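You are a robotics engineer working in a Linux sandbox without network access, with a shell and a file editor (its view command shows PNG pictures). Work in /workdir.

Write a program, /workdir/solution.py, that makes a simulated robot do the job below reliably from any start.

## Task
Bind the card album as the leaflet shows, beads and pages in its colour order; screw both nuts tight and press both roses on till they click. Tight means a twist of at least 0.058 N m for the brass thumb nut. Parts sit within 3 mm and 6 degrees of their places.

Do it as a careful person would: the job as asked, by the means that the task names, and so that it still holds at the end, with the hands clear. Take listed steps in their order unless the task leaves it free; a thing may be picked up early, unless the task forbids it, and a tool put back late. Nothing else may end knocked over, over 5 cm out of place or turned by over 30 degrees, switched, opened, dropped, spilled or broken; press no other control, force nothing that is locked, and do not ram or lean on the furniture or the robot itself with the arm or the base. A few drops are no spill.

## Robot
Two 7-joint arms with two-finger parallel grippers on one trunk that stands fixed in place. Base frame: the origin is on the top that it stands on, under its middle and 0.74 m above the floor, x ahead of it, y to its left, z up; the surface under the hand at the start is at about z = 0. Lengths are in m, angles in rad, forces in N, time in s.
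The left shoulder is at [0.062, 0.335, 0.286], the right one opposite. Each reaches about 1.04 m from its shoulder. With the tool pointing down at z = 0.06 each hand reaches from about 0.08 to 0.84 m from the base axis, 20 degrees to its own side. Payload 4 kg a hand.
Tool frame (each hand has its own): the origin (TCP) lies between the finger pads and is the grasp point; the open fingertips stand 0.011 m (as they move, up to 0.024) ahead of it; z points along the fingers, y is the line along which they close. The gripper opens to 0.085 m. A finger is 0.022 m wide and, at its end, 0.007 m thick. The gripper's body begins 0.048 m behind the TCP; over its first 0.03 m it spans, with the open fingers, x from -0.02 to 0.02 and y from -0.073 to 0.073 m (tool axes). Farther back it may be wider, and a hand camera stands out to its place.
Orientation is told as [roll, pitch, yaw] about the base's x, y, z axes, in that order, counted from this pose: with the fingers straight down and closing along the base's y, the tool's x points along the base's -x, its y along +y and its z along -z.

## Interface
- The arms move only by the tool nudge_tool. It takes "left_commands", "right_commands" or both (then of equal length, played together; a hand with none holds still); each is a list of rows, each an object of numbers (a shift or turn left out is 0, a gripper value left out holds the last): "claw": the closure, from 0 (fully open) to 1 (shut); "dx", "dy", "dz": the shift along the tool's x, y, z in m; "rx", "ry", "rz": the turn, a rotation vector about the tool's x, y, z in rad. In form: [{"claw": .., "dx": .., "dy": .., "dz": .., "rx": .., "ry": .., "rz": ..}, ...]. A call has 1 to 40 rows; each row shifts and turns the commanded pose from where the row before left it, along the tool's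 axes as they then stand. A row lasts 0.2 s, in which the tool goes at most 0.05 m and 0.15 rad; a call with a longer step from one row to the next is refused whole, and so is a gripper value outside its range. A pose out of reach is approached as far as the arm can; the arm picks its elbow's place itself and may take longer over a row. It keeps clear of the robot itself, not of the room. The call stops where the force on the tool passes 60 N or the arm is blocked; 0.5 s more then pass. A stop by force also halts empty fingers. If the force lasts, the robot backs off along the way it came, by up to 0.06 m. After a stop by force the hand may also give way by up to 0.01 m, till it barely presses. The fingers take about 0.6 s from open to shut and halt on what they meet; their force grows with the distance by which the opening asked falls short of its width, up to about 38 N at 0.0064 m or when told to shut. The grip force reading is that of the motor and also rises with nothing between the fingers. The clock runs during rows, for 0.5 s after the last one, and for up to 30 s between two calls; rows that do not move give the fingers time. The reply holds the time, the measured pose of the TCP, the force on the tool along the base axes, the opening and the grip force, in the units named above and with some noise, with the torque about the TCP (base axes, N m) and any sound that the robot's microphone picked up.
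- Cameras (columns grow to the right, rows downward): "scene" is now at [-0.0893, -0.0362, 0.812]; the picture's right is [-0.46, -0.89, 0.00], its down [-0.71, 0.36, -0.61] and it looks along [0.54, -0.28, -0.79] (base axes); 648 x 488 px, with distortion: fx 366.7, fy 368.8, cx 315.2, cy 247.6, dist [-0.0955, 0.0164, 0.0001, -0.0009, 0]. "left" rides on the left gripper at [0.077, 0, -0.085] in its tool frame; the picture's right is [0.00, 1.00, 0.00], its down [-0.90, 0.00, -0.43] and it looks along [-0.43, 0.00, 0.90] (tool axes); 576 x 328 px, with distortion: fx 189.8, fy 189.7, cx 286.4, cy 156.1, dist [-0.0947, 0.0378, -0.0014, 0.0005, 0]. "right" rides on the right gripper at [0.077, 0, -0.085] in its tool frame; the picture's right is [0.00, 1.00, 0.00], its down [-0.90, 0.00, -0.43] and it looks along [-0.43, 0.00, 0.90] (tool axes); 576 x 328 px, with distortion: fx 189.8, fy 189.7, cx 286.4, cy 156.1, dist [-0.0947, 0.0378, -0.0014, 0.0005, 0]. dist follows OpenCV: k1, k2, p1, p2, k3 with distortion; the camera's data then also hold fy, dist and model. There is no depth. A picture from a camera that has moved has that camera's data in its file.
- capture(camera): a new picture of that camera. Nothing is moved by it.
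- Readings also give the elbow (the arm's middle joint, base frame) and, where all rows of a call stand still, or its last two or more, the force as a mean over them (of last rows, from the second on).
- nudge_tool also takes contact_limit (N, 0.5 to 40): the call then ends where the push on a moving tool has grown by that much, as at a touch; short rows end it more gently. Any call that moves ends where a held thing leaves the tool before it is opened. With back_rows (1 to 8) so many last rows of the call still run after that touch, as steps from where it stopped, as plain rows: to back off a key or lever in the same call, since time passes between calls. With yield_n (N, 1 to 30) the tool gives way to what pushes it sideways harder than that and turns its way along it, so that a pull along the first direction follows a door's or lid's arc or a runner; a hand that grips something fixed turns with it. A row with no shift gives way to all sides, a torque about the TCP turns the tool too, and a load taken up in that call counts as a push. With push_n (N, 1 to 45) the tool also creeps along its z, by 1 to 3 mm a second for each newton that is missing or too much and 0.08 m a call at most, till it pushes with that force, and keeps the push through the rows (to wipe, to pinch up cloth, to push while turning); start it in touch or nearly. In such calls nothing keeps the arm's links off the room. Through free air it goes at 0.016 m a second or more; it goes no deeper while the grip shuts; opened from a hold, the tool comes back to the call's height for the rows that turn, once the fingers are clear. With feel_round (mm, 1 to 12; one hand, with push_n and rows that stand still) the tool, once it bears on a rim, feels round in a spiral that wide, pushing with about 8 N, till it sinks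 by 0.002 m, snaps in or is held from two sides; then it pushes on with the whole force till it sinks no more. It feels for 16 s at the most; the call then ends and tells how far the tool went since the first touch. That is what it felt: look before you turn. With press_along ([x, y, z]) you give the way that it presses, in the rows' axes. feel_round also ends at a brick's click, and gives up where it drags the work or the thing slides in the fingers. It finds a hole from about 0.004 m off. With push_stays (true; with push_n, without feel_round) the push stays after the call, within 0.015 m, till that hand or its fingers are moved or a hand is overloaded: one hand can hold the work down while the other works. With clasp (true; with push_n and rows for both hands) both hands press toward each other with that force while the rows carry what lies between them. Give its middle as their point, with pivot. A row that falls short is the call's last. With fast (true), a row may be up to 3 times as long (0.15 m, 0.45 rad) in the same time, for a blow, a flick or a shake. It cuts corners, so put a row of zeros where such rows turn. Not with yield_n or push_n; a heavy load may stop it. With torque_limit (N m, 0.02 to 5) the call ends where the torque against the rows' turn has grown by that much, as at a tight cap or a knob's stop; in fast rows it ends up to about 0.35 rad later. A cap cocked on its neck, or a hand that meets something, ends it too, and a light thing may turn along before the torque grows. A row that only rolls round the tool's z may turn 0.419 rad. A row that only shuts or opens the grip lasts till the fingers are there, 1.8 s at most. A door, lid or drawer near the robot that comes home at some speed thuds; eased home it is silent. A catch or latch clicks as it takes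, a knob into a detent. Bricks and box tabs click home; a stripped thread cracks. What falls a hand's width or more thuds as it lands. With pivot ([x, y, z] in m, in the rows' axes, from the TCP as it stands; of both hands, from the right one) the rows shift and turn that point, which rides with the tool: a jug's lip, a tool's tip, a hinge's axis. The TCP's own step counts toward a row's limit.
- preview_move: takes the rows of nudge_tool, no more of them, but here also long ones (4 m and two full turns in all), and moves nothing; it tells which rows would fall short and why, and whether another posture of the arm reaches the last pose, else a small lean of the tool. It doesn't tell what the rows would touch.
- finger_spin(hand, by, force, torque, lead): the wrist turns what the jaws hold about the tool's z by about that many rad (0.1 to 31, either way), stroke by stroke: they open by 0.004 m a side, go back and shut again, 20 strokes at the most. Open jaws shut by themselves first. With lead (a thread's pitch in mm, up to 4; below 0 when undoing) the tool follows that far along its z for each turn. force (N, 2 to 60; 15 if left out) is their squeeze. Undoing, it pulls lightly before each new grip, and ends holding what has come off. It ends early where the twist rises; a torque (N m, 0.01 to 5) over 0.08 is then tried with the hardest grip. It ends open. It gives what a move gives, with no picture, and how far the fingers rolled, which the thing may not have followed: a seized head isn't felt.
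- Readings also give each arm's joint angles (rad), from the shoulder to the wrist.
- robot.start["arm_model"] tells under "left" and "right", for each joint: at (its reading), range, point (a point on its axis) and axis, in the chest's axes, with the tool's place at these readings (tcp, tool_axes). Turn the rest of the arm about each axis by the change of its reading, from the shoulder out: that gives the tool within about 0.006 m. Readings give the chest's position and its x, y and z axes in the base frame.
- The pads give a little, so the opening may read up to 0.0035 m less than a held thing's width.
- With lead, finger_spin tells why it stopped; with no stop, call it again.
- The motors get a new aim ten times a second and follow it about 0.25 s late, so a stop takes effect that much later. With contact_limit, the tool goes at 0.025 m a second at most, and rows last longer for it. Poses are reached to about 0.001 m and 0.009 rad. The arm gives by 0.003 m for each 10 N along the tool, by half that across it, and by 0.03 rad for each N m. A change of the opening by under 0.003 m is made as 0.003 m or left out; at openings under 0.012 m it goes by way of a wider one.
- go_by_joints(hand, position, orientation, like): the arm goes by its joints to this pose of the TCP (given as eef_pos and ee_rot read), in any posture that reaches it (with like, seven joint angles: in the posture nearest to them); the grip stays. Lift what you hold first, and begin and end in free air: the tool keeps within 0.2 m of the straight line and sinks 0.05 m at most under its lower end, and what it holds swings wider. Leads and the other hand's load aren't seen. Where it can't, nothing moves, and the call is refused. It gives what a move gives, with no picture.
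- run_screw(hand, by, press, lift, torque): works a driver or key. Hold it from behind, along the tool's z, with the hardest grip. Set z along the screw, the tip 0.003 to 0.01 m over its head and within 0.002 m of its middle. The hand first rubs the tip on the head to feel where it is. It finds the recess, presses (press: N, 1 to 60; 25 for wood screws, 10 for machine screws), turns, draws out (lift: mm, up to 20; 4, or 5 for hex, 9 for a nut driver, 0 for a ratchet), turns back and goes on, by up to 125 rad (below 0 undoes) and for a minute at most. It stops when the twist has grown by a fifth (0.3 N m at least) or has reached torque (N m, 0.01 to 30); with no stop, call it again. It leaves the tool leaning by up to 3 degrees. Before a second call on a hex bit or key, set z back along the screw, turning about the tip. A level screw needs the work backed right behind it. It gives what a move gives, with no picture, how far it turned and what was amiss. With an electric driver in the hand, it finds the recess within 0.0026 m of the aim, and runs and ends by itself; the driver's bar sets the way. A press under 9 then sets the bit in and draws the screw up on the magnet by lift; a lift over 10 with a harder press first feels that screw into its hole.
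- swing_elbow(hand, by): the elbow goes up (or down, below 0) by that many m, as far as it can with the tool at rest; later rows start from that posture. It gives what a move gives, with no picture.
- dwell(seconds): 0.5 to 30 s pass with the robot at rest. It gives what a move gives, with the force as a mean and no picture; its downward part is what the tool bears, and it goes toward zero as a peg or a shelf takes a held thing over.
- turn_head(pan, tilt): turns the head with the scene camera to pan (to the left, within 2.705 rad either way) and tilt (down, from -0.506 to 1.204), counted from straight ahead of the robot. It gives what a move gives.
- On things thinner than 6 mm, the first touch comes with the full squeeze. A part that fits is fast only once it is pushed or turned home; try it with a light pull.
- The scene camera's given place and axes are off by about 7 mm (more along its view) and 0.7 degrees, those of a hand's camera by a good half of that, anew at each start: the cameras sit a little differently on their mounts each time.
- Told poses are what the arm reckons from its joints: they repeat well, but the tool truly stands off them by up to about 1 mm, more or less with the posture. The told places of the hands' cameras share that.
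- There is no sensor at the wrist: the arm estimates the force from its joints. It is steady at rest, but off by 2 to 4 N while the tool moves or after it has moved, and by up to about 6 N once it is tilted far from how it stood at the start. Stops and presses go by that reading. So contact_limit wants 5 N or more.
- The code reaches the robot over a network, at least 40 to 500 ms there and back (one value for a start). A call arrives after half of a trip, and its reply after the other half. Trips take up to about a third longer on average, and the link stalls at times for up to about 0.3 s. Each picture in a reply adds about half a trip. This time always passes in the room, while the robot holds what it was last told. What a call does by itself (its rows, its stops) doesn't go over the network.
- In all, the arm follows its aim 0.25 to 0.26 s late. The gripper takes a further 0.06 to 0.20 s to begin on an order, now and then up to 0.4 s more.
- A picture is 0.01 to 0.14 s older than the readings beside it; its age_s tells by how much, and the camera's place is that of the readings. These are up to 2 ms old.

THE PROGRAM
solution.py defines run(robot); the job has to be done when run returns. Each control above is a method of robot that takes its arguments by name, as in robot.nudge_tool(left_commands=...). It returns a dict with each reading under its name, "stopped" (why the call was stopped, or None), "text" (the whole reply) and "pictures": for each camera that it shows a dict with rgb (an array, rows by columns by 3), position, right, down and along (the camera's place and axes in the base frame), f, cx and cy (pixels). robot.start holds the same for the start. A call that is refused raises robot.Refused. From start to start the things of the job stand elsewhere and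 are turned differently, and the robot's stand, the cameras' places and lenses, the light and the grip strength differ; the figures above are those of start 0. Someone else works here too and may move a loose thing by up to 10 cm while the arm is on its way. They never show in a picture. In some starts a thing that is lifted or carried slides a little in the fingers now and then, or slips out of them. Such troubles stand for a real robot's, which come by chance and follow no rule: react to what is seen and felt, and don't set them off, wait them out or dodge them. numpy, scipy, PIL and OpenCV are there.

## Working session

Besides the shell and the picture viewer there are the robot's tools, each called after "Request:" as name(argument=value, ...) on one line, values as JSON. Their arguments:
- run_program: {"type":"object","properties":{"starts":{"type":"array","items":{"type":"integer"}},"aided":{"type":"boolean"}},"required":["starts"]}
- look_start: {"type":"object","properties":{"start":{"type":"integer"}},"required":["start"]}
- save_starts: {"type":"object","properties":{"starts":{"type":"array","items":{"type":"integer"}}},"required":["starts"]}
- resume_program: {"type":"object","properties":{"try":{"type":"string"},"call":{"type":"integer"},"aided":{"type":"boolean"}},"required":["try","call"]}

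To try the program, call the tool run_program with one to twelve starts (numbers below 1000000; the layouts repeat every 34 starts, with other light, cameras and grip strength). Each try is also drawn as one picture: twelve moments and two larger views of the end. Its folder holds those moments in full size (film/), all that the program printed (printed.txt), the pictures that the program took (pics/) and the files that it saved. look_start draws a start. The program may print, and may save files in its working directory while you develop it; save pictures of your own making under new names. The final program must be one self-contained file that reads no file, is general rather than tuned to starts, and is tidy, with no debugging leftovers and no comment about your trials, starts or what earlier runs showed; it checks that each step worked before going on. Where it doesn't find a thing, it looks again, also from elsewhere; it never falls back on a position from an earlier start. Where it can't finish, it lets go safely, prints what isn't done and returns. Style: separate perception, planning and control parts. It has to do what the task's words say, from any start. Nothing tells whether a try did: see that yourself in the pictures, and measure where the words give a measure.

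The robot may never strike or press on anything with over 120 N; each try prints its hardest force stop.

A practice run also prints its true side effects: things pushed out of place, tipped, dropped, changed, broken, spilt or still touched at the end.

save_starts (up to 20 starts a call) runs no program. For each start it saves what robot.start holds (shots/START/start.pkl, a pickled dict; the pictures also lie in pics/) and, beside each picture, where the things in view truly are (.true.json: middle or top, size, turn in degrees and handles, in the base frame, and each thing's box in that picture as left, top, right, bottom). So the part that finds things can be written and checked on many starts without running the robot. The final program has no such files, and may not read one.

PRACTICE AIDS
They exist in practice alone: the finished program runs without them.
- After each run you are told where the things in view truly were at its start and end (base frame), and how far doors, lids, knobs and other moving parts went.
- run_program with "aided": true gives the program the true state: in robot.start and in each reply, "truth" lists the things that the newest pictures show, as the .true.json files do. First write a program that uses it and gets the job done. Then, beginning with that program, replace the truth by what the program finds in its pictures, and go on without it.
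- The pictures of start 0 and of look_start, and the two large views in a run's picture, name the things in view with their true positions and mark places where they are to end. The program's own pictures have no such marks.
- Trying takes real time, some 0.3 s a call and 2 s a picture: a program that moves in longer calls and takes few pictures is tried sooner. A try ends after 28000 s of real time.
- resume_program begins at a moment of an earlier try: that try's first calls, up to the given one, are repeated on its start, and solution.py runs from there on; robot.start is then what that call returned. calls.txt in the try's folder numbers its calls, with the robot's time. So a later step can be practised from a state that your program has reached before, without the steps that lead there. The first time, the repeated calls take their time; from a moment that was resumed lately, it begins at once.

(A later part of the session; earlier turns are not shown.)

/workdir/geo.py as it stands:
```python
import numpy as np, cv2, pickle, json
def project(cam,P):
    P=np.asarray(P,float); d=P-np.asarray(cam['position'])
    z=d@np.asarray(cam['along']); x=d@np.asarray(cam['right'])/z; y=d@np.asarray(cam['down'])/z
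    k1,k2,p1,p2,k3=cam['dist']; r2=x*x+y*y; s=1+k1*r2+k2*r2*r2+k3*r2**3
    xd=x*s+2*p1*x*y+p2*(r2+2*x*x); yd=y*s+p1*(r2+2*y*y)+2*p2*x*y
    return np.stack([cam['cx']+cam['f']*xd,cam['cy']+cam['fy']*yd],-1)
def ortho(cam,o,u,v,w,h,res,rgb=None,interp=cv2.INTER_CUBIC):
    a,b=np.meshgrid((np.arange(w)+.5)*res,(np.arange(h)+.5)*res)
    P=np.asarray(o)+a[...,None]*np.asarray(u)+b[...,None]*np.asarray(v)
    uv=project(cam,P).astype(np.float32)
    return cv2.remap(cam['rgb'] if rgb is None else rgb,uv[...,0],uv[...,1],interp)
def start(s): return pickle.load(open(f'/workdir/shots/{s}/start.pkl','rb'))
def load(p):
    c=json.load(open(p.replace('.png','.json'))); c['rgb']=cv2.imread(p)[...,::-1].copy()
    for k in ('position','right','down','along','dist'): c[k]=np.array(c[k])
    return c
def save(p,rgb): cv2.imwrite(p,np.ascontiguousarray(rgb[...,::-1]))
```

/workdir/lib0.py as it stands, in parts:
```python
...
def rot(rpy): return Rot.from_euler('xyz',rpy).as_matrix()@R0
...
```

Request:
run_program(starts=[0], aided=true)

```text
start 0: the program ran to its end; ended at 42 s after 30 calls; force stops 0; side effects: none; picture: runs/004_start0/film.png
truly, at the start (base frame, m): album back cover middle [0.56, -0.15, 0.044], turned 0.0 degrees; spacer bead middle [0.522, -0.04, 0.011], turned 46.0 degrees; spacer bead middle [0.673, -0.388, 0.005], turned -113.0 degrees; album page middle [0.803, -0.091, 0.012], turned -47.0 degrees; spacer bead middle [0.794, -0.364, 0.011], turned -126.0 degrees; spacer bead middle [0.383, -0.358, 0.011], turned -155.0 degrees; album page middle [0.27, -0.329, 0.012], turned 59.0 degrees; spacer bead middle [0.423, -0.022, 0.011], turned 118.0 degrees; spacer bead middle [0.68, -0.171, 0.011], turned -171.0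 degrees; album page middle [0.281, -0.137, 0.012], turned -159.0 degrees; spacer bead middle [0.448, -0.343, 0.011], turned -100.0 degrees; spacer bead middle [0.706, -0.353, 0.011], turned 132.0 degrees; album page middle [0.89, -0.298, 0.012], turned 7.0 degrees; spacer bead middle [0.684, -0.253, 0.011], turned 177.0 degrees; spacer bead middle [0.381, -0.291, 0.011], turned -86.0 degrees; album front cover middle [0.56, -0.31, 0.013], turned 1.0 degrees
truly, at the end (base frame, m): album back cover middle [0.56, -0.15, 0.044], turned 0.0 degrees; spacer bead middle [0.522, -0.04, 0.011], turned 46.0 degrees; spacer bead middle [0.673, -0.388, 0.005], turned -113.0 degrees; album page middle [0.803, -0.091, 0.012], turned -47.0 degrees; spacer bead middle [0.794, -0.364, 0.011], turned -126.0 degrees; spacer bead middle [0.383, -0.358, 0.011], turned -155.0 degrees; album page middle [0.27, -0.329, 0.012], turned 59.0 degrees; spacer bead middle [0.423, -0.022, 0.011], turned 118.0 degrees; spacer bead middle [0.68, -0.171, 0.011], turned -171.0 degrees; album page middle [0.281, -0.137, 0.012], turned -159.0 degrees; spacer bead middle [0.448, -0.343, 0.011], turned -100.0 degrees; spacer bead middle [0.706, -0.353, 0.011], turned 132.0 degrees; album page middle [0.89, -0.298, 0.012], turned 7.0 degrees; spacer bead middle [0.684, -0.253, 0.011], turned 177.0 degrees; spacer bead middle [0.381, -0.291, 0.011], turned -86.0 degrees; album front cover middle [0.573, -0.283, 0.013], turned 4.0 degrees
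0.204, 1.831, -2.505, 1.876, 1.6, 1.963, 3.067] [] 2.65
capture t None None None None None None None ['right'] 1.77
nudge_tool t 17.4 None [0.5588, -0.1503, 0.2008] [0.0, 0.003, -0.007] [0.9, -0.8, 1.3] 0.0853 [-0.234, 1.194, -1.676, 1.328, 1.22, 1.758, 1.988] [] 6.06
capture t None None None None None None None ['right'] 1.85
nudge_tool t 19.8 None [0.5609, -0.1509, 0.1086] [-0.005, -0.002, 0.003] [1.3, 0.4, 0.2] 0.0853 [-0.251, 1.319, -1.59, 1.449, 1.326, 1.625, 1.939] [] 3.54
capture t None None None None None None None ['right'] 1.72
nudge_tool t 22.0 None [0.5996, -0.15, 0.0502] [0.005, 0.004, -0.004] [-0.5, -0.1, 1.6] 0.0853 [-0.223, 1.421, -1.529, 1.339, 1.41, 1.562, 2.028] [] 3.2
capture t None None None None None None None ['right'] 1.62
nudge_tool t 24.3 None [0.5997, -0.1488, 0.1213] [0.0, -0.005, -0.004] [0.1, -0.8, 0.6] 0.0853 [-0.209, 1.319, -1.59, 1.283, 1.339, 1.656, 2.053] [] 2.99
nudge_tool t 26.4 None [0.6012, -0.3109, 0.1196] [0.0, 0.007, 0.005] [-0.1, 1.2, -0.1] 0.0853 [-0.541, 1.332, -1.628, 1.391, 1.34, 1.674, 2.278] [] 3.55
capture t None None None None None None None ['right'] 1.49
nudge_tool t 28.4 None [0.6002, -0.3093, 0.039] [-0.004, -0.004, 0.0] [0.1, -0.2, 0.8] 0.0853 [-0.552, 1.447, -1.552, 1.471, 1.45, 1.566, 2.225] [] 3.64
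capture t None None None None None None None ['right'] 2.14
nudge_tool t 30.6 None [0.6804, -0.3294, 0.0405] [0.002, 0.005, 0.002] [0.6, 0.4, 0.9] 0.0853 [-0.445, 1.464, -1.538, 1.094, 1.457, 1.593, 2.494] [] 3.16
capture t None None None None None None None ['right'] 1.62
nudge_tool t 32.9 None [0.679, -0.3305, 0.12] [0.002, -0.007, 0.0] [0.8, 0.6, 0.7] 0.0853 [-0.438, 1.353, -1.593, 1.051, 1.395, 1.691, 2.515] [] 3.7
nudge_tool t 35.0 None [0.5005, -0.2297, 0.1202] [-0.007, -0.005, -0.002] [0.0, -0.3, 0.6] 0.0853 [-0.487, 1.278, -1.656, 1.74, 1.274, 1.609, 1.869] [] 4.65
nudge_tool t 36.6 None [0.4697, -0.2293, 0.0402] [0.005, 0.007, 0.0] [0.3, 0.0, 0.9] 0.0853 [-0.504, 1.398, -1.559, 1.901, 1.403, 1.501, 1.752] [] 3.78
capture t None None None None None None None ['right'] 1.87
nudge_tool t 39.0 None [0.4695, -0.0704, 0.0394] [-0.005, 0.004, -0.002] [-0.5, -1.6, 0.3] 0.0853 [-0.099, 1.396, -1.515, 1.676, 1.4, 1.504, 1.574] [] 4.15
capture t None None None None None None None ['right'] 1.76
nudge_tool t 41.4 None [0.4695, -0.1009, 0.1505] [0.009, -0.005, -0.002] [0.9, -0.5, 1.0] 0.0175 [-0.188, 1.229, -1.67, 1.648, 1.225, 1.63, 1.651] [] 4.25
capture t None None None None None None None ['right'] 2.35
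```

```bash
cd /workdir; ls runs/004_start0 runs/004_start0/pics; head -c 2500 runs/004_start0/printed.txt; head -c 1000 runs/004_start0/calls.txt; python3 - <<'E'
from geo import *
L=pickle.load(open('runs/004_start0/log.pkl','rb'))
ims=[cv2.resize(L[i][0]['rgb'],None,fx=2,fy=2,interpolation=cv2.INTER_CUBIC) for i in (1,2,3)]
save('v/a.png',np.vstack(ims))
E
```

```text
runs/004_start0:
calls.txt
film
film.png
log.pkl
pics
printed.txt
solution.py

runs/004_start0/pics:
000_left.json
000_left.png
000_right.json
000_right.png
000_scene.json
000_scene.png
003_scene.json
003_scene.png
005_right.json
005_right.png
008_right.json
008_right.png
010_right.json
010_right.png
013_right.json
013_right.png
015_right.json
015_right.png
017_right.json
017_right.png
021_right.json
021_right.png
024_right.json
024_right.png
026_right.json
026_right.png
031_right.json
031_right.png
033_right.json
033_right.png
036_right.json
036_right.png
nudge_tool t 1.6 None [0.4513, -0.3033, 0.3329] [0.002, -0.002, -0.002] [0.2, -0.2, 0.1] 0.0853 [-0.817, 0.586, -1.497, 1.525, 0.583, 1.566, 2.471] [] 2.87
nudge_tool t 4.5 stopped in row 9 (left hand): the arm was blocked (upper arm on something outside); the commanded pose is now the measured one [0.4515, -0.3029, 0.3327] [0.003, -0.002, -0.002] [0.0, -0.4, -0.2] 0.0853 [-0.815, 0.586, -1.496, 1.525, 0.583, 1.564, 2.47] [] 5.55
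t: 4.5
left_eef_pos: [0.4682, 0.3291, 0.4197]
left_ee_rot: [0.0, 0.0, -0.002]
left_wrist_force: [-1.0, -0.7, -0.4]
left_wrist_torque: [0.0, -0.08, 0.13]
left_gripper_width: 0.0853
left_gripper_force: 0.0
left_joint angles: [-0.267, 0.251, -0.372, 1.225, 0.091, 1.681, 3.06]
left_elbow: [0.1581, 0.363, 0.694]
right_eef_pos: [0.4515, -0.3029, 0.3327]
right_ee_rot: [0.003, -0.002, -0.002]
right_wrist_force: [0.0, -0.4, -0.2]
right_wrist_torque: [0.08, 0.12, 0.04]
right_gripper_width: 0.0853
right_gripper_force: 0.1
right_joint angles: [-0.815, 0.586, -1.496, 1.525, 0.583, 1.564, 2.47]
right_elbow: [0.208, -0.5031, 0.6402]
left joints allow a turn about the tool's z of: [0.0, -6.283]
the left upper arm leant on something, up to 26 N
chest position: [-0.0001, -0.0003, 0.2861]
chest axes: [[1.0, 0.0, -0.0001], [0.0, 1.0, 0.0003], [0.0001, -0.0003, 1.0]]
head pan, tilt: [-0.473, 0.918]
stops so far: 1
stopped in row 9 (left hand): the arm was blocked (upper arm on something outside); the commanded pose is now the measured one
capture t None None None None None None None ['scene'] 1.67
taken
nudge_tool t 9.0 None [0.4682, -0.0878, 0.1815] [0.042, -0.567, 1.437] [-0.6, 0.4, 2.8] 0.0853 [-0.286, 1.77, -2.379, 1.885, 1.536, 1.827, 3.063] [] 7.82
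capture t None None None None None None None ['right'] 1.87
nudge_tool t 11.5 None [0.4713, -0.0872, 0.181] [0.042, -0.565, 1.438] [-1.2, 0.7, 3.6] 0.0853 [-0.169, 1.852, -2.555, 1.88, 1.623, 2.012, 3.063] [] 3.62
capture t None None None None None None None ['right'] 2.5
nudge_tool t 13.4 None [0.4719, -0.0877, 0.1802] [0.042, -0.564, 1.438] [-0.3, -0.1, 2.9] 0.0853 [-0.204, 1.831, -2.505, 1.876, 1.6, 1.963, 3.067] [] 2.65
capture t None None None None None None None ['right'] 1.77
nudge_tool t 17.4 None [0.5588, -0.1503, 0.2008] [0.0, 0.003, -0.007] [0.9, -0.8, 1.3] 0.0853 [-0.234, 1.194, -1.676, 1.328, 1.22, 1.758, 1.988] [] 6.06
capture t None None None None None None None ['right'] 1.85
nudge_tool t 19.8 None [0.5609, -0.1509, 0.1086] [-0.005, -0.002, 0.003] [1.3, 0.4, 0.2] 0.0853 [-0.251, 1.319,1 1.6 s nudge_tool
2 4.5 s nudge_tool
3 4.9 s capture
4 9.0 s nudge_tool
5 9.5 s capture
6 11.5 s nudge_tool
7 12.1 s capture
8 13.4 s nudge_tool
9 14.0 s capture
10 17.4 s nudge_tool
11 17.8 s capture
12 19.8 s nudge_tool
13 20.2 s capture
14 22.0 s nudge_tool
15 22.5 s capture
16 24.3 s nudge_tool
17 26.4 s nudge_tool
18 26.8 s capture
19 28.4 s nudge_tool
20 28.9 s capture
21 30.6 s nudge_tool
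22 31.1 s capture
23 32.9 s nudge_tool
24 35.0 s nudge_tool
25 36.6 s nudge_tool
26 37.0 s capture
27 39.0 s nudge_tool
28 39.5 s capture
29 41.4 s nudge_tool
30 41.8 s capture
```

View /workdir/v/a.png

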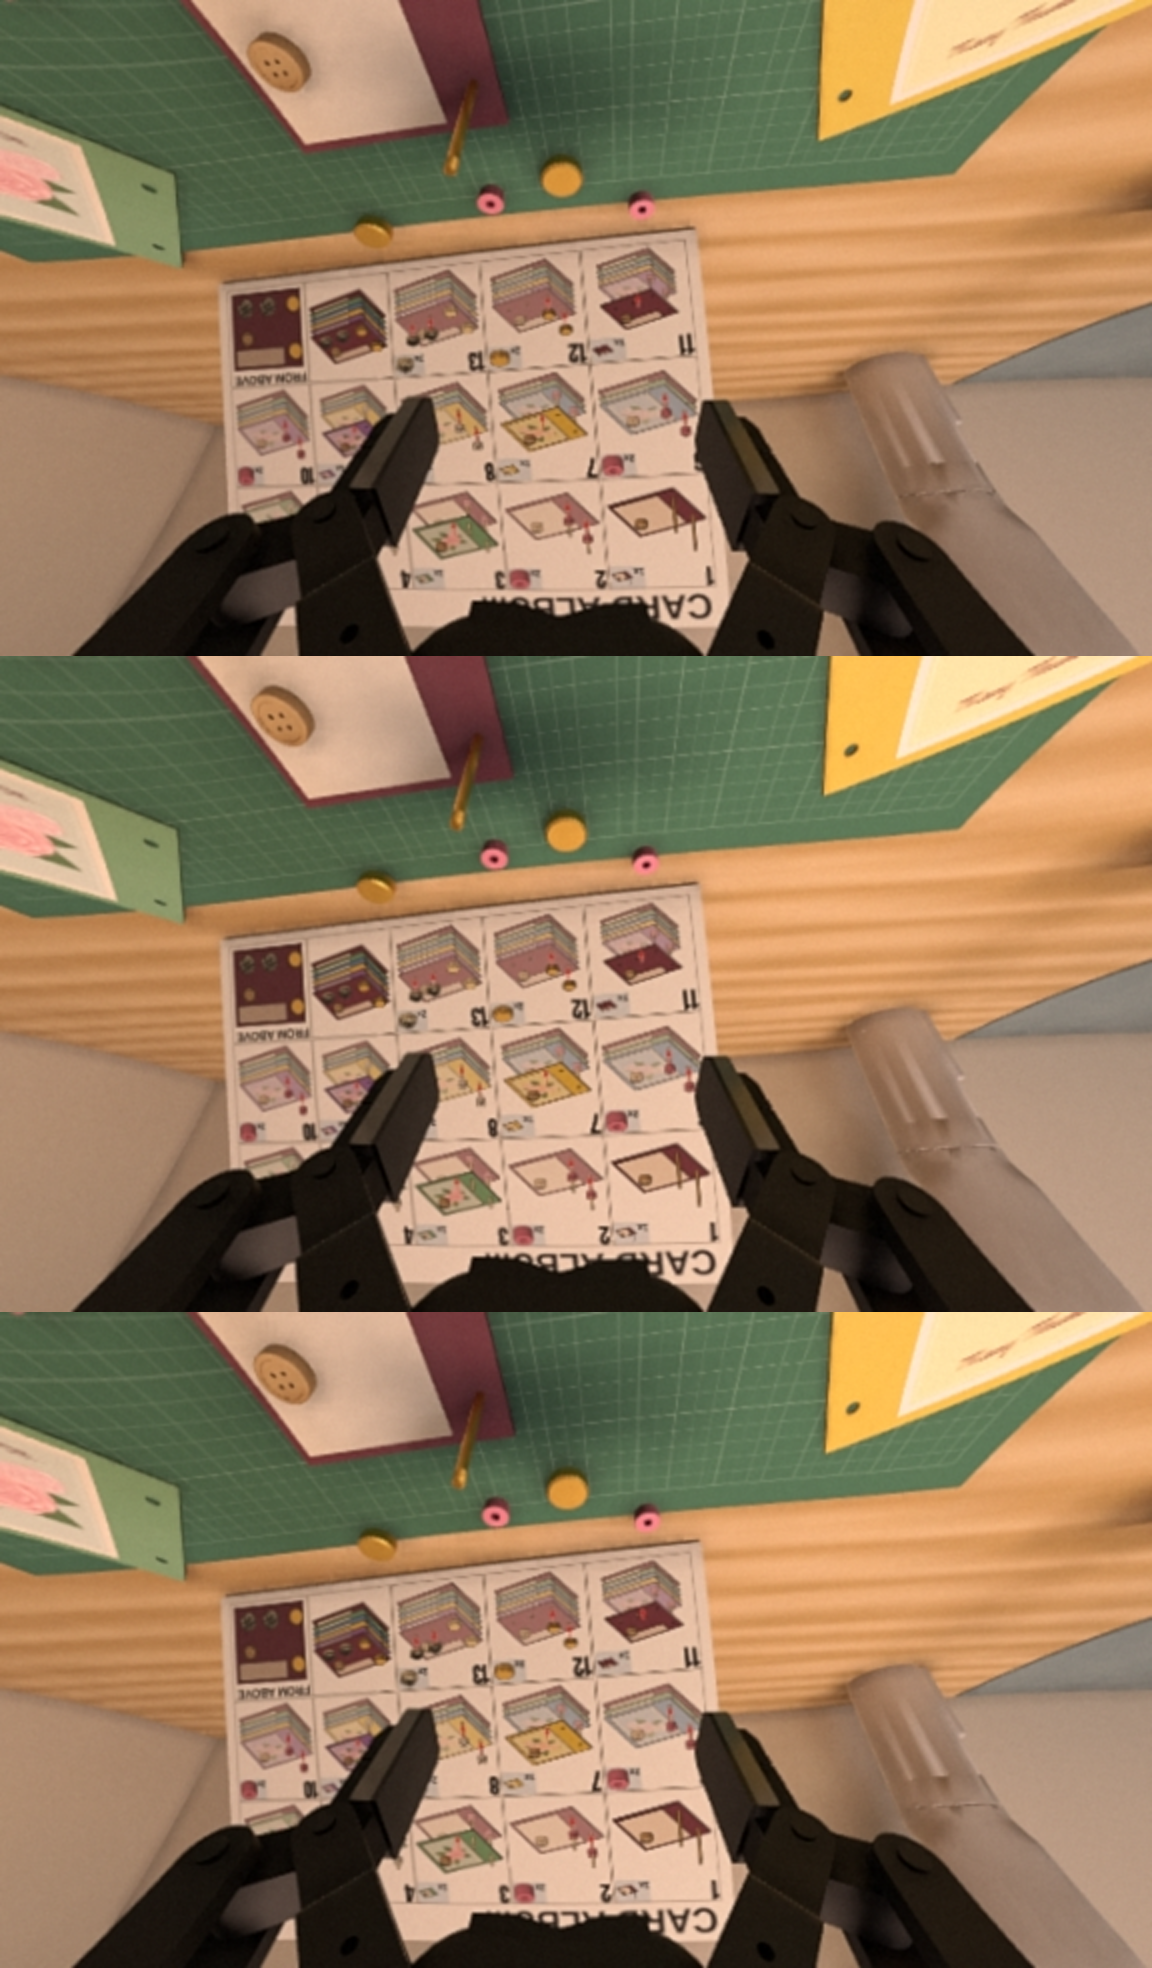

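View /workdir/runs/004_start0/film.png

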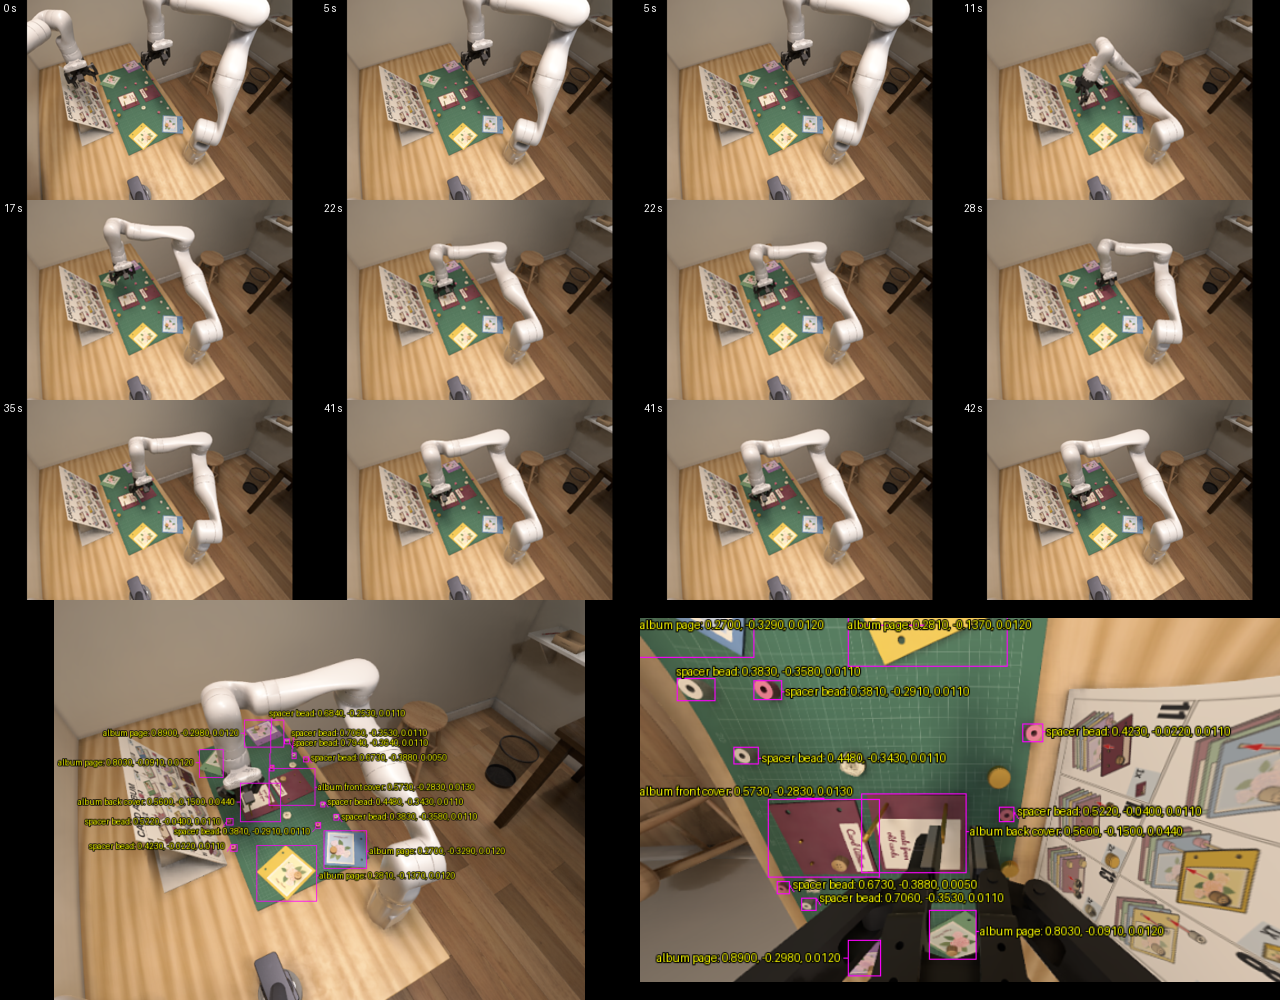

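```bash
cd /workdir; python3 - <<'E'
from geo import *
L=pickle.load(open('runs/004_start0/log.pkl','rb'))
ims=[cv2.resize(L[i][0]['rgb'],None,fx=1.6,fy=1.6,interpolation=cv2.INTER_CUBIC) for i in (5,6,8,9,10,11)]
save('v/a.png',np.vstack([np.hstack(ims[i:i+2]) for i in (0,2,4)]))
print(L[5][0].keys(), L[5][1].keys())
E
ls runs/004_start0/film
```

```text
dict_keys(['position', 'right', 'down', 'along', 'f', 'cx', 'cy', 'fy', 'dist', 'model', 'age_s', 'rgb']) dict_keys(['stopped', 'text', 't', 'left_eef_pos', 'left_ee_rot', 'left_wrist_force', 'left_wrist_torque', 'left_gripper_width', 'left_gripper_force', 'left_joint angles', 'left_elbow', 'right_eef_pos', 'right_ee_rot', 'right_wrist_force', 'right_wrist_torque', 'right_gripper_width', 'right_gripper_force', 'right_joint angles', 'right_elbow', "right joints allow a turn about the tool's z of", 'the left upper arm leant on something, up to 12 N', 'chest position', 'chest axes', 'head pan, tilt', 'stops so far', 'truth'])
00_0s.png
01_5s.png
02_5s.png
03_11s.png
04_17s.png
05_22s.png
06_22s.png
07_28s.png
08_35s.png
09_41s.png
10_41s.png
11_42s.png
```

View /workdir/v/a.png

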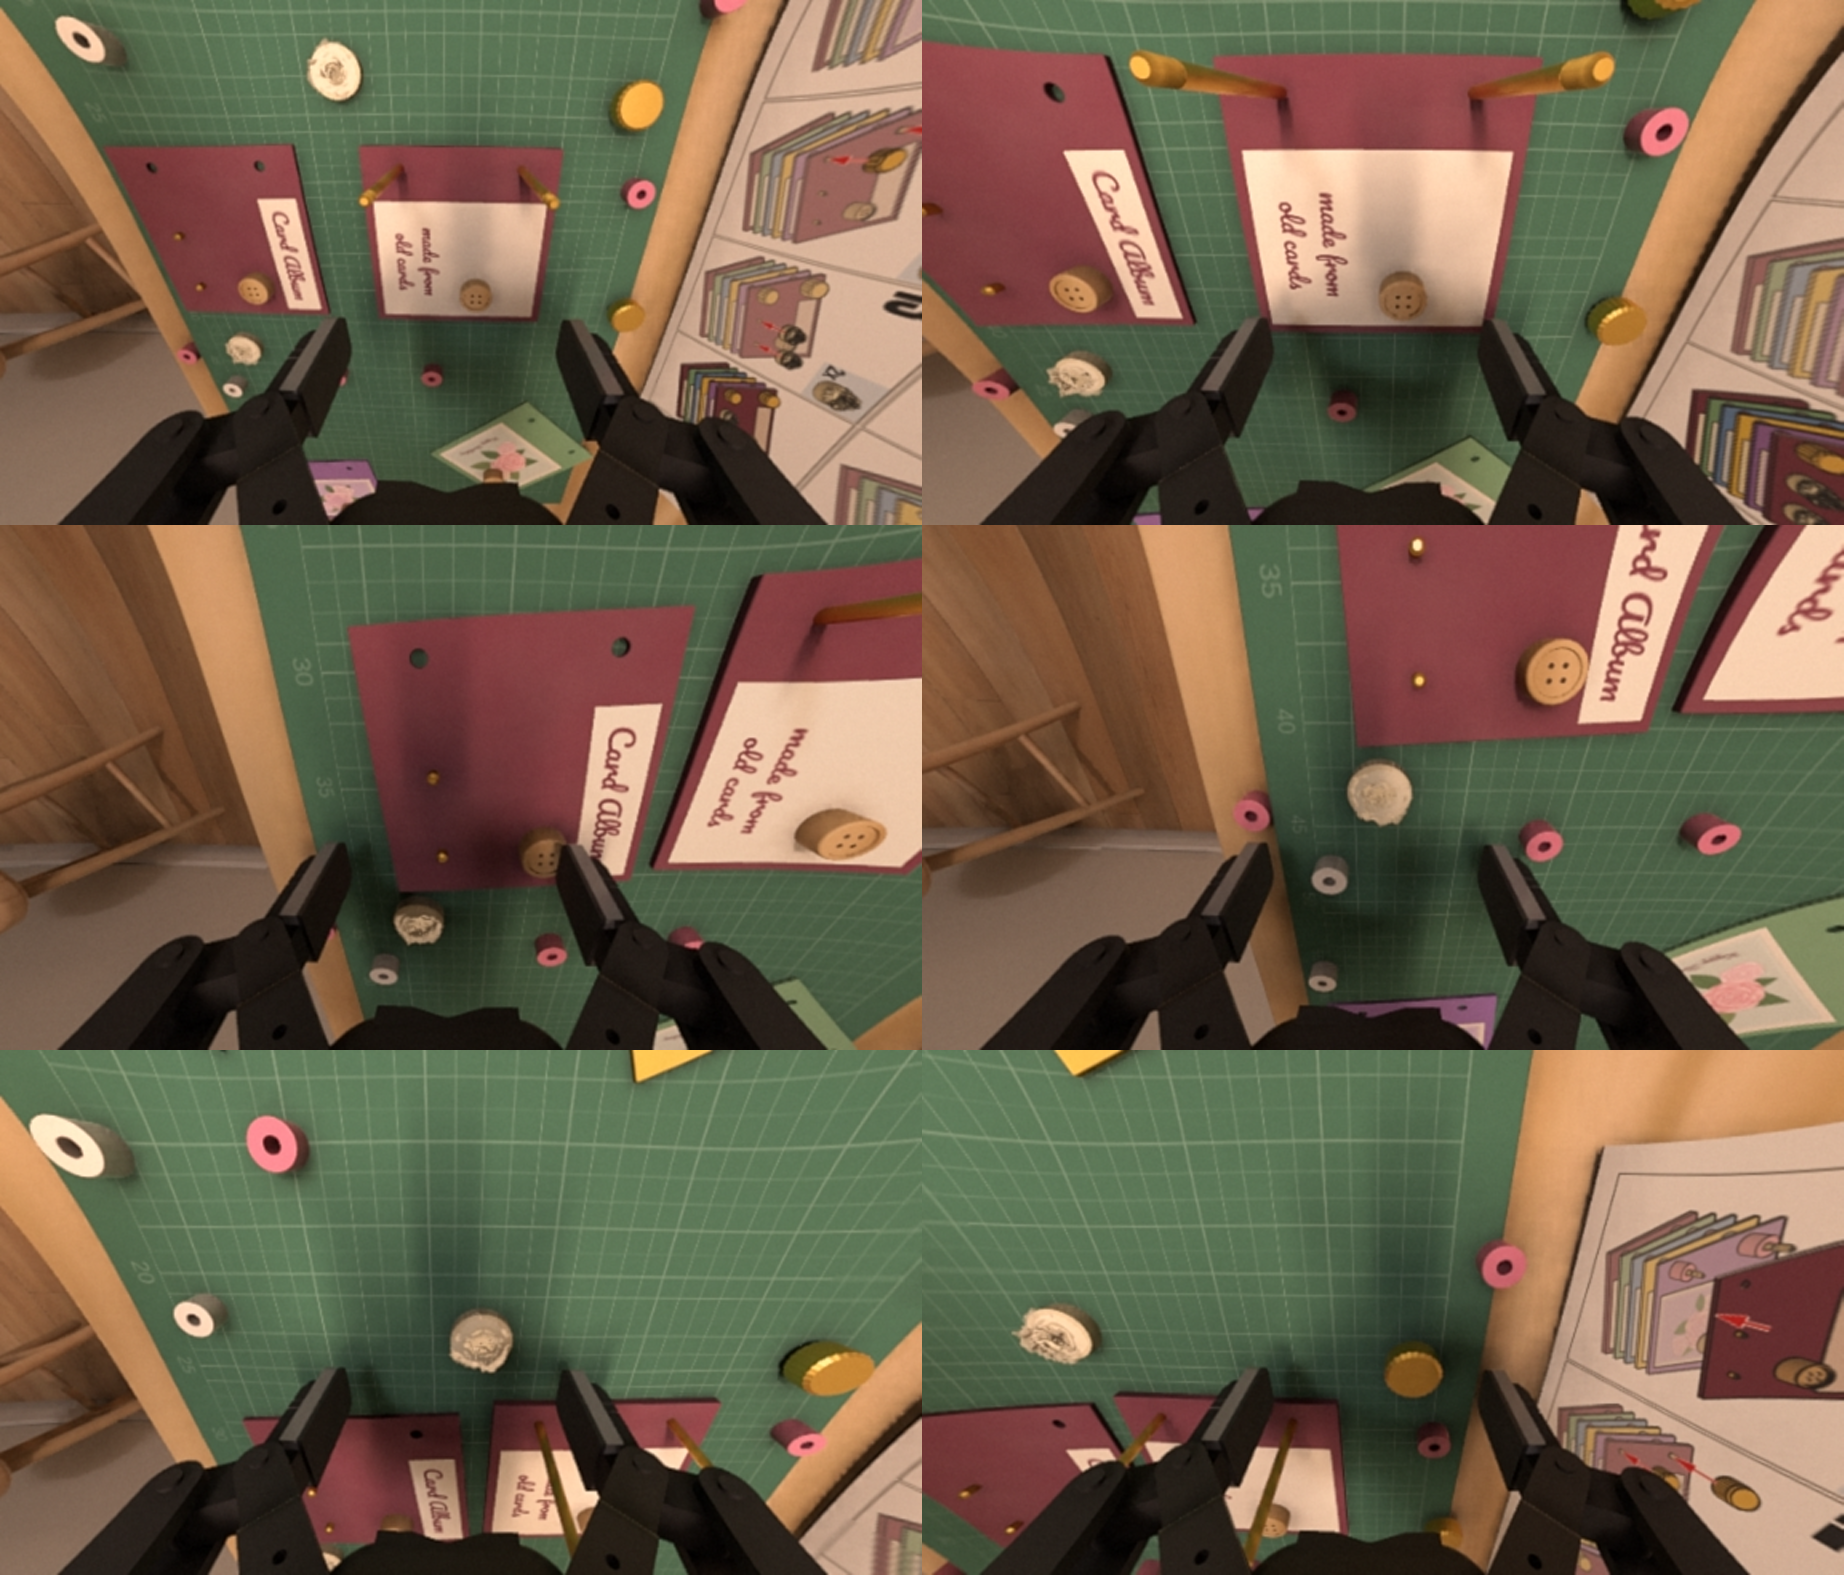

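```bash
cd /workdir; cat > kin.py <<'E'
import numpy as np
from scipy.spatial.transform import Rotation as Rot
def axang(a,t):
    K=np.array([[0,-a[2],a[1]],[a[2],0,-a[0]],[-a[1],a[0],0]])
    return np.eye(3)+np.sin(t)*K+(1-np.cos(t))*K@K
class Kin:
    def __init__(s,start,hand='right'):
        m=start['arm_model'][hand]; c=np.array(start['chest position']); A=np.array(start['chest axes']).T
        s.at=np.array(m['at']); s.lim=np.array(m['range'])
        s.pt=c+np.array(m['point'])@A.T; s.ax=np.array(m['axis'])@A.T; s.ax/=np.linalg.norm(s.ax,axis=1)[:,None]
        s.tcp=c+A@np.array(m['tcp']); s.R=A@np.array(m['tool_axes']).T
    def fk(s,q):
        R=np.eye(3);t=np.zeros(3);P=[];Ax=[]
        for i in range(7):
            P.append(R@s.pt[i]+t);Ax.append(R@s.ax[i])
            Ri=axang(s.ax[i],q[i]-s.at[i]); t=t+R@(s.pt[i]-Ri@s.pt[i]); R=R@Ri
        return R@s.tcp+t,R@s.R,np.array(P),np.array(Ax)
    def swivel(s,P):
        u=P[5]-P[1];u/=np.linalg.norm(u); up=np.array([0,0,1.])-u[2]*u; up/=np.linalg.norm(up); e=P[3]-P[1]
        return np.arctan2(e@np.cross(u,up),e@up)
    def ik(s,p,R,q,sw=None,it=60):
        q=np.array(q,float)
        for _ in range(it):
            pc,Rc,P,Ax=s.fk(q)
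            e=np.r_[p-pc,0.3*Rot.from_matrix(R@Rc.T).as_rotvec()]
            J=np.vstack([np.cross(Ax,pc-P).T,0.3*Ax.T])
            if sw is not None:
                s0=s.swivel(P); g=np.zeros(7)
                for i in range(4):
                    Q=P.copy(); Q[i+1:]+=1e-4*np.cross(Ax[i],P[i+1:]-P[i]); g[i]=(s.swivel(Q)-s0)/1e-4
                J=np.vstack([J,0.1*g]); e=np.r_[e,0.1*(sw-s0)]
            if np.abs(e).max()<1e-4: break
            d=J.T@np.linalg.solve(J@J.T+1e-4*np.eye(len(e)),e); q+=d*min(1,0.4/np.abs(d).max())
        return q,np.abs(e).max()
E
python3 - <<'E'
from kin import *
from geo import *
from lib0 import rot
np.set_printoptions(precision=3,suppress=True,linewidth=150)
st=start(0);k=Kin(st)
for im,r in pickle.load(open('runs/004_start0/log.pkl','rb')):
    p,R,P,A=k.fk(r['right_joint angles']); print(p-r['right_eef_pos'],k.swivel(P),r['right_elbow'])
print([ (s,np.round(start(s)['right_joint angles'],1).tolist()) for s in range(34)])
print(np.array([start(s)['left_eef_pos']+start(s)['left_elbow']+start(s)['right_eef_pos'] for s in range(34)]).min(0),np.array([start(s)['left_eef_pos']+start(s)['left_elbow']+start(s)['right_eef_pos'] for s in range(34)]).max(0))
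print([ (s,np.round(start(s)['left_joint angles'],1).tolist()) for s in range(0,34,3)])
q=np.array([-0.234, 1.0, -1.2, 1.328, 1.0, 1.758, 1.988])
for sw in (0,0.4,0.8):
  for p in ([0.6,-0.14,0.1],[0.35,-0.33,0.03],[0.35,-0.02,0.03],[0.77,-0.35,0.03],[0.2,0.1,0.03]):
    print(sw,p,*k.ik(np.array(p),rot([0,0,0]),q,sw))
E
```

```text
[-0.    -0.     0.001] 0.8137724514380209 [0.208, -0.5031, 0.6402]
[0.    0.    0.001] 2.356079304346662 [0.452, -0.4621, 0.2069]
[-0. -0.  0.] 2.5584817754418814 [0.4571, -0.4149, 0.1729]
[ 0.    -0.001  0.001] 2.5025653441446996 [0.4561, -0.4289, 0.1808]
[-0.001 -0.001  0.   ] 1.461216113587893 [0.4351, -0.4321, 0.4471]
[-0.001  0.     0.001] 1.451024554923176 [0.45, -0.4431, 0.397]
[-0.001  0.001  0.   ] 1.464152055056055 [0.4621, -0.433, 0.355]
[-0.    -0.001 -0.001] 1.4944942745841416 [0.4028, -0.5501, 0.3919]
[-0.001 -0.     0.   ] 1.4926987246005783 [0.4091, -0.558, 0.3441]
[-0. -0.  0.] 1.5019620292301186 [0.4321, -0.52, 0.3369]
[-0.001 -0.     0.   ] 1.454139010764269 [0.4159, -0.5401, 0.3639]
[-0. -0.  0.] 1.4264122677425144 [0.4701, -0.3819, 0.3662]
[-0.    -0.001  0.   ] 1.4371106942088636 [0.4449, -0.4157, 0.433]
[(0, [-0.8, 0.6, -1.5, 1.5, 0.6, 1.6, 2.5]), (1, [0.3, 0.5, 0.9, 1.4, -0.4, 1.4, -2.5]), (2, [0.5, 0.4, 1.1, 1.7, -0.4, 1.3, -2.5]), (3, [-0.8, 0.7, -1.5, 1.7, 0.7, 1.5, 2.3]), (4, [0.5, 0.4, 1.2, 1.5, -0.4, 1.5, -2.5]), (5, [0.7, 0.4, 1.2, 1.6, -0.4, 1.3, -2.6]), (6, [-0.9, 0.6, -1.6, 1.6, 0.6, 1.5, 2.4]), (7, [0.1, 0.4, 0.9, 1.3, -0.3, 1.5, -2.4]), (8, [-0.8, 0.7, -1.6, 1.6, 0.7, 1.5, 2.4]), (9, [0.3, 0.4, 1.0, 1.4, -0.3, 1.5, -2.5]), (10, [-0.8, 0.6, -1.5, 1.6, 0.6, 1.6, 2.4]), (11, [0.4, 0.3, 1.0, 1.7, -0.3, 1.2, -2.5]), (12, [1.9, -0.7, 1.2, 1.8, 0.7, 1.7, 2.4]), (13, [0.8, 0.2, 1.2, 1.6, -0.2, 1.4, -2.7]), (14, [0.8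, 0.5, 1.2, 1.6, -0.5, 1.4, -2.6]), (15, [-1.2, 0.4, -0.2, 1.5, 0.1, 1.3, -2.2]), (16, [0.5, 0.5, 1.2, 1.4, -0.5, 1.5, -2.5]), (17, [-0.7, 0.7, -1.3, 1.5, 0.6, 1.4, 2.6]), (18, [0.4, 0.5, 1.0, 1.5, -0.5, 1.4, -2.5]), (19, [0.6, 0.5, 1.2, 1.5, -0.5, 1.4, -2.5]), (20, [2.1, -0.7, 1.4, 1.7, 0.7, 1.6, 2.4]), (21, [-0.9, 0.7, -1.6, 1.7, 0.7, 1.5, 2.4]), (22, [0.5, 0.5, 1.2, 1.4, -0.4, 1.5, -2.5]), (23, [0.3, 0.5, 1.0, 1.5, -0.4, 1.4, -2.5]), (24, [1.9, -0.6, 1.1, 1.8, 0.5, 1.6, 2.3]), (25, [2.0, -0.6, 1.2, 1.8, 0.5, 1.5, 2.3]), (26, [2.0, -0.5, 1.3, 1.8, 0.5, 1.6, 2.3]), (27, [-0.8, 0.6, -1.5, 1.5, 0.6, 1.6, 2.5]), (28, [-0.9, 0.7, -1.6, 1.7, 0.7, 1.5, 2.4]), (29, [2.1, -0.8, 1.4, 1.8, 0.8, 1.5, 2.3]), (30, [2.1, -0.7, 1.4, 1.8, 0.7, 1.5, 2.3]), (31, [2.0, -0.6, 1.2, 1.8, 0.5, 1.6, 2.3]), (32, [-0.8, 0.6, -1.5, 1.6, 0.6, 1.6, 2.4]), (33, [2.1, -0.7, 1.4, 1.7, 0.7, 1.6, 2.4])]
[ 0.368 -0.004  0.255  0.147  0.21   0.596  0.3   -0.729  0.262] [ 0.583  0.095  0.369  0.34   0.302  0.696  0.526 -0.274  0.352]
[(0, [0.4, 0.7, -0.4, 1.0, 0.2, 1.5, 2.5]), (3, [0.4, 0.2, -0.3, 1.5, 0.1, 1.4, 2.4]), (6, [0.2, 0.6, -0.5, 1.2, 0.3, 1.4, 2.5]), (9, [0.7, 0.5, -0.0, 1.0, 0.0, 1.6, 2.5]), (12, [0.4, 0.2, -0.3, 1.4, 0.1, 1.5, 2.4]), (15, [0.4, 0.4, -0.3, 1.2, 0.1, 1.6, 2.4]), (18, [0.3, 0.4, -0.4, 1.3, 0.1, 1.4, 2.5]), (21, [0.6, 0.5, -0.2, 1.0, 0.1, 1.6, 2.4]), (24, [0.4, 0.6, -0.4, 1.0, 0.2, 1.6, 2.5]), (27, [0.5, 0.2, -0.3, 1.4, 0.1, 1.5, 2.4]), (30, [0.2, 0.4, -0.5, 1.5, 0.2, 1.3, 2.4]), (33, [0.4, 0.4, -0.3, 1.2, 0.1, 1.6, 2.5])]
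0 [0.6, -0.14, 0.1] [ 0.348  0.813  0.022  1.314 -0.018  1.015  2.819] 2.0299224854358755e-06
0 [0.35, -0.33, 0.03] [ 0.018  0.546  0.029  2.366 -0.066  0.23   3.213] 3.249843806161316e-05
0 [0.35, -0.02, 0.03] [ 0.831  0.687  0.022  1.929 -0.028  0.526  2.352] 1.779680462104843e-05
0 [0.77, -0.35, 0.03] [-0.02   1.28   0.043  0.504 -0.042  1.357  3.184] 2.0165983471986948e-05
0 [0.2, 0.1, 0.03] [ 1.267  0.723  0.022  1.832 -0.026  0.586  1.912] 2.276160823593637e-06
0.4 [0.6, -0.14, 0.1] [ 0.083  0.877 -0.499  1.299  0.433  1.071  2.506] 2.342786278725145e-06
0.4 [0.35, -0.33, 0.03] [-0.478  0.66  -0.648  2.348  1.034  0.445  2.093] 8.740198531320687e-06
0.4 [0.35, -0.02, 0.03] [ 0.44   0.779 -0.563  1.913  0.672  0.646  1.715] 3.118892438458421e-06
0.4 [0.77, -0.35, 0.03] [-0.105  1.306 -0.373  0.493  0.367  1.374  3.07 ] 4.388335271010568e-05
0.4 [0.2, 0.1, 0.03] [ 0.901  0.81  -0.544  1.817  0.627  0.694  1.338] 1.2396310676367556e-06
0.8 [0.6, -0.14, 0.1] [-0.097  1.024 -0.951  1.29   0.829  1.232  2.261] 1.818512483934709e-05
0.8 [0.35, -0.33, 0.03] [-0.735  0.902 -1.097  2.34   1.297  0.812  1.814] 3.7512340654521915e-06
0.8 [0.35, -0.02, 0.03] [ 0.2    0.984 -1.01   1.904  1.079  0.927  1.379] 5.550740019873504e-05
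0.8 [0.77, -0.35, 0.03] [-0.17   1.361 -0.787  0.483  0.774  1.433  2.974] 1.2735658615037337e-05
0.8 [0.2, 0.1, 0.03] [ 0.669  1.005 -0.99   1.808  1.043  0.957  1.009] 2.812241150291633e-05
```

```bash
cd /workdir; cat kin.py > lib1.py; cat >> lib1.py <<'E'
import cv2, time, pickle
R0=np.diag([-1.,1,-1])
def rot(rpy): return Rot.from_euler('xyz',rpy).as_matrix()@R0
def rpy(R): return Rot.from_matrix(R@R0).as_euler('xyz')
class H:
    def __init__(s,robot):
        s.r=robot; s.last=robot.start; s.log=[]; s.k=Kin(robot.start); s.cmd={h:s.pose(h) for h in('left','right')}
    def pose(s,h='right'): return np.array(s.last[h+'_eef_pos']),rot(s.last[h+'_ee_rot'])
    def call(s,name,**k):
        t=time.time(); r=getattr(s.r,name)(**k)
        if 'right_eef_pos' in r: s.last=r
        s.rep=r; s.dt=time.time()-t
        return r
    def show(s,name):
        r=s.last; p,R=s.pose(); pc,Rc=s.cmd['right']
        print(name,'t',r.get('t'),r.get('stopped'),r.get('right_eef_pos'),'err',np.round((p-pc)*1e3,1),np.round(Rot.from_matrix(R@Rc.T).as_rotvec()*1e3,0),'F',r.get('right_wrist_force'),r.get('right_wrist_torque'),'w',r.get('right_gripper_width'),r.get('right_gripper_force'),'q',np.round(r.get('right_joint angles'),1),'sw',round(s.k.swivel(s.k.fk(r['right_joint angles'])[2]),2),round(s.dt,1))
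    def move(s,p,R,h='right',claw=None,step=0.045,wait=0,**k):
        p0,Ra=s.cmd[h]; p=np.array(p,float)
        rv=Rot.from_matrix(Ra.T@R).as_rotvec(); f=3 if k.get('fast') else 1
        n=int(max(1,np.ceil(np.linalg.norm(p-p0)/step/f),np.ceil(np.linalg.norm(rv)/0.14/f)))
        rows=[];Rc=Ra
        for i in range(n):
            d=Rc.T@(p-p0)/n
            row=dict(dx=d[0],dy=d[1],dz=d[2],rx=rv[0]/n,ry=rv[1]/n,rz=rv[2]/n)
            row={a:float(b) for a,b in row.items()}
            if claw is not None: row['claw']=claw
            rows.append(row); Rc=Rc@Rot.from_rotvec(rv/n).as_matrix()
        rows+=[{'dx':0.}]*wait
        r=s.call('nudge_tool',**{h+'_commands':rows},**k); s.cmd[h]=(p,R)
        s.show('move%d'%n)
        if r['stopped']: s.cmd[h]=s.pose(h)
        return r
    def go(s,p,R,sw=0.7,q0=(0,1,-0.9,1.3,0.8,1.2,1.0)):
        q,e=s.k.ik(np.array(p),R,q0,sw); q[6]=(q[6]+np.pi)%(2*np.pi)-np.pi
        try: r=s.call('go_by_joints',hand='right',position=list(map(float,p)),orientation=list(map(float,rpy(R))),like=list(map(float,q)))
        except s.r.Refused as ex: print('refused',ex,q); return
        s.cmd['right']=(np.array(p),R); print(np.round(q,2),e); s.show('go'); return r
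    def cap(s,c='right'):
        r=s.call('capture',camera=c); p=r['pictures'][c]; s.log.append((dict(p),{k:v for k,v in s.last.items() if k not in('pictures',)})); return p
    def dump(s): pickle.dump(s.log,open('log.pkl','wb'))
E
cat lib1.py > solution.py; cat >> solution.py <<'E'
def run(robot):
    h=H(robot)
    p,R=h.pose('left')
    h.move([0.42,0.16,0.45],R,'left'); print(h.rep['left_elbow'],h.rep['left_joint angles'])
    h.go([0.45,-0.25,0.3],rot([0,0,0])); print(h.rep['text']); h.cap()
    h.cap('scene')
    h.move([0.62,-0.22,0.28],rot([0,0,0])); h.cap()
    h.move([0.76,-0.22,0.22],rot([0,0,0])); h.cap()
    h.move([0.58,-0.2,0.13],rot([0,0,0]),fast=True,wait=1); h.cap()
    h.go([0.55,-0.2,0.13],rot([0,0,-np.pi/2])); h.cap()
    h.go([0.5,-0.2,0.13],rot([0,0,-np.pi])); h.cap()
    h.move([0.55,-0.23,0.13],rot([0,0,-np.pi*1.45]),fast=True,wait=1); h.cap()
    h.go([0.55,-0.2,0.15],rot([0,0.5,0])); h.cap()
    h.go([0.55,-0.2,0.15],rot([0,-0.4,0])); h.cap()
    h.go([0.55,-0.2,0.15],rot([0.5,0,0])); h.cap()
    h.go([0.6,-0.15,0.13],rot([0,0,0])); h.cap()
    h.move([0.6,-0.15,0.09],rot([0,0,0])); h.cap()
    p=np.array([0.6,-0.15,0.09])
    for d in ([0,0,0],[.0003,0,0],[.0003,0,0],[.0003,0,0],[-.0005,0,0],[0,.0005,0],[0,.0005,0],[0,-.001,0],[0,0,-.002]):
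        p=p+d; h.move(p,rot([0,0,0]))
    for y in (0.002,0.004,0.008,0.004,0):
        h.move(p,rot([0,0,y]))
    h.move(p,rot([0,0,0]),wait=5); h.cap()
    for c in (0.5,0.7,0.8,0.9,1.0):
        h.move(p,rot([0,0,0]),claw=c)
        if c in (0.7,1.0): h.cap()
    print(h.rep['text'])
    h.dump()
E
```

```text
(no output)
```

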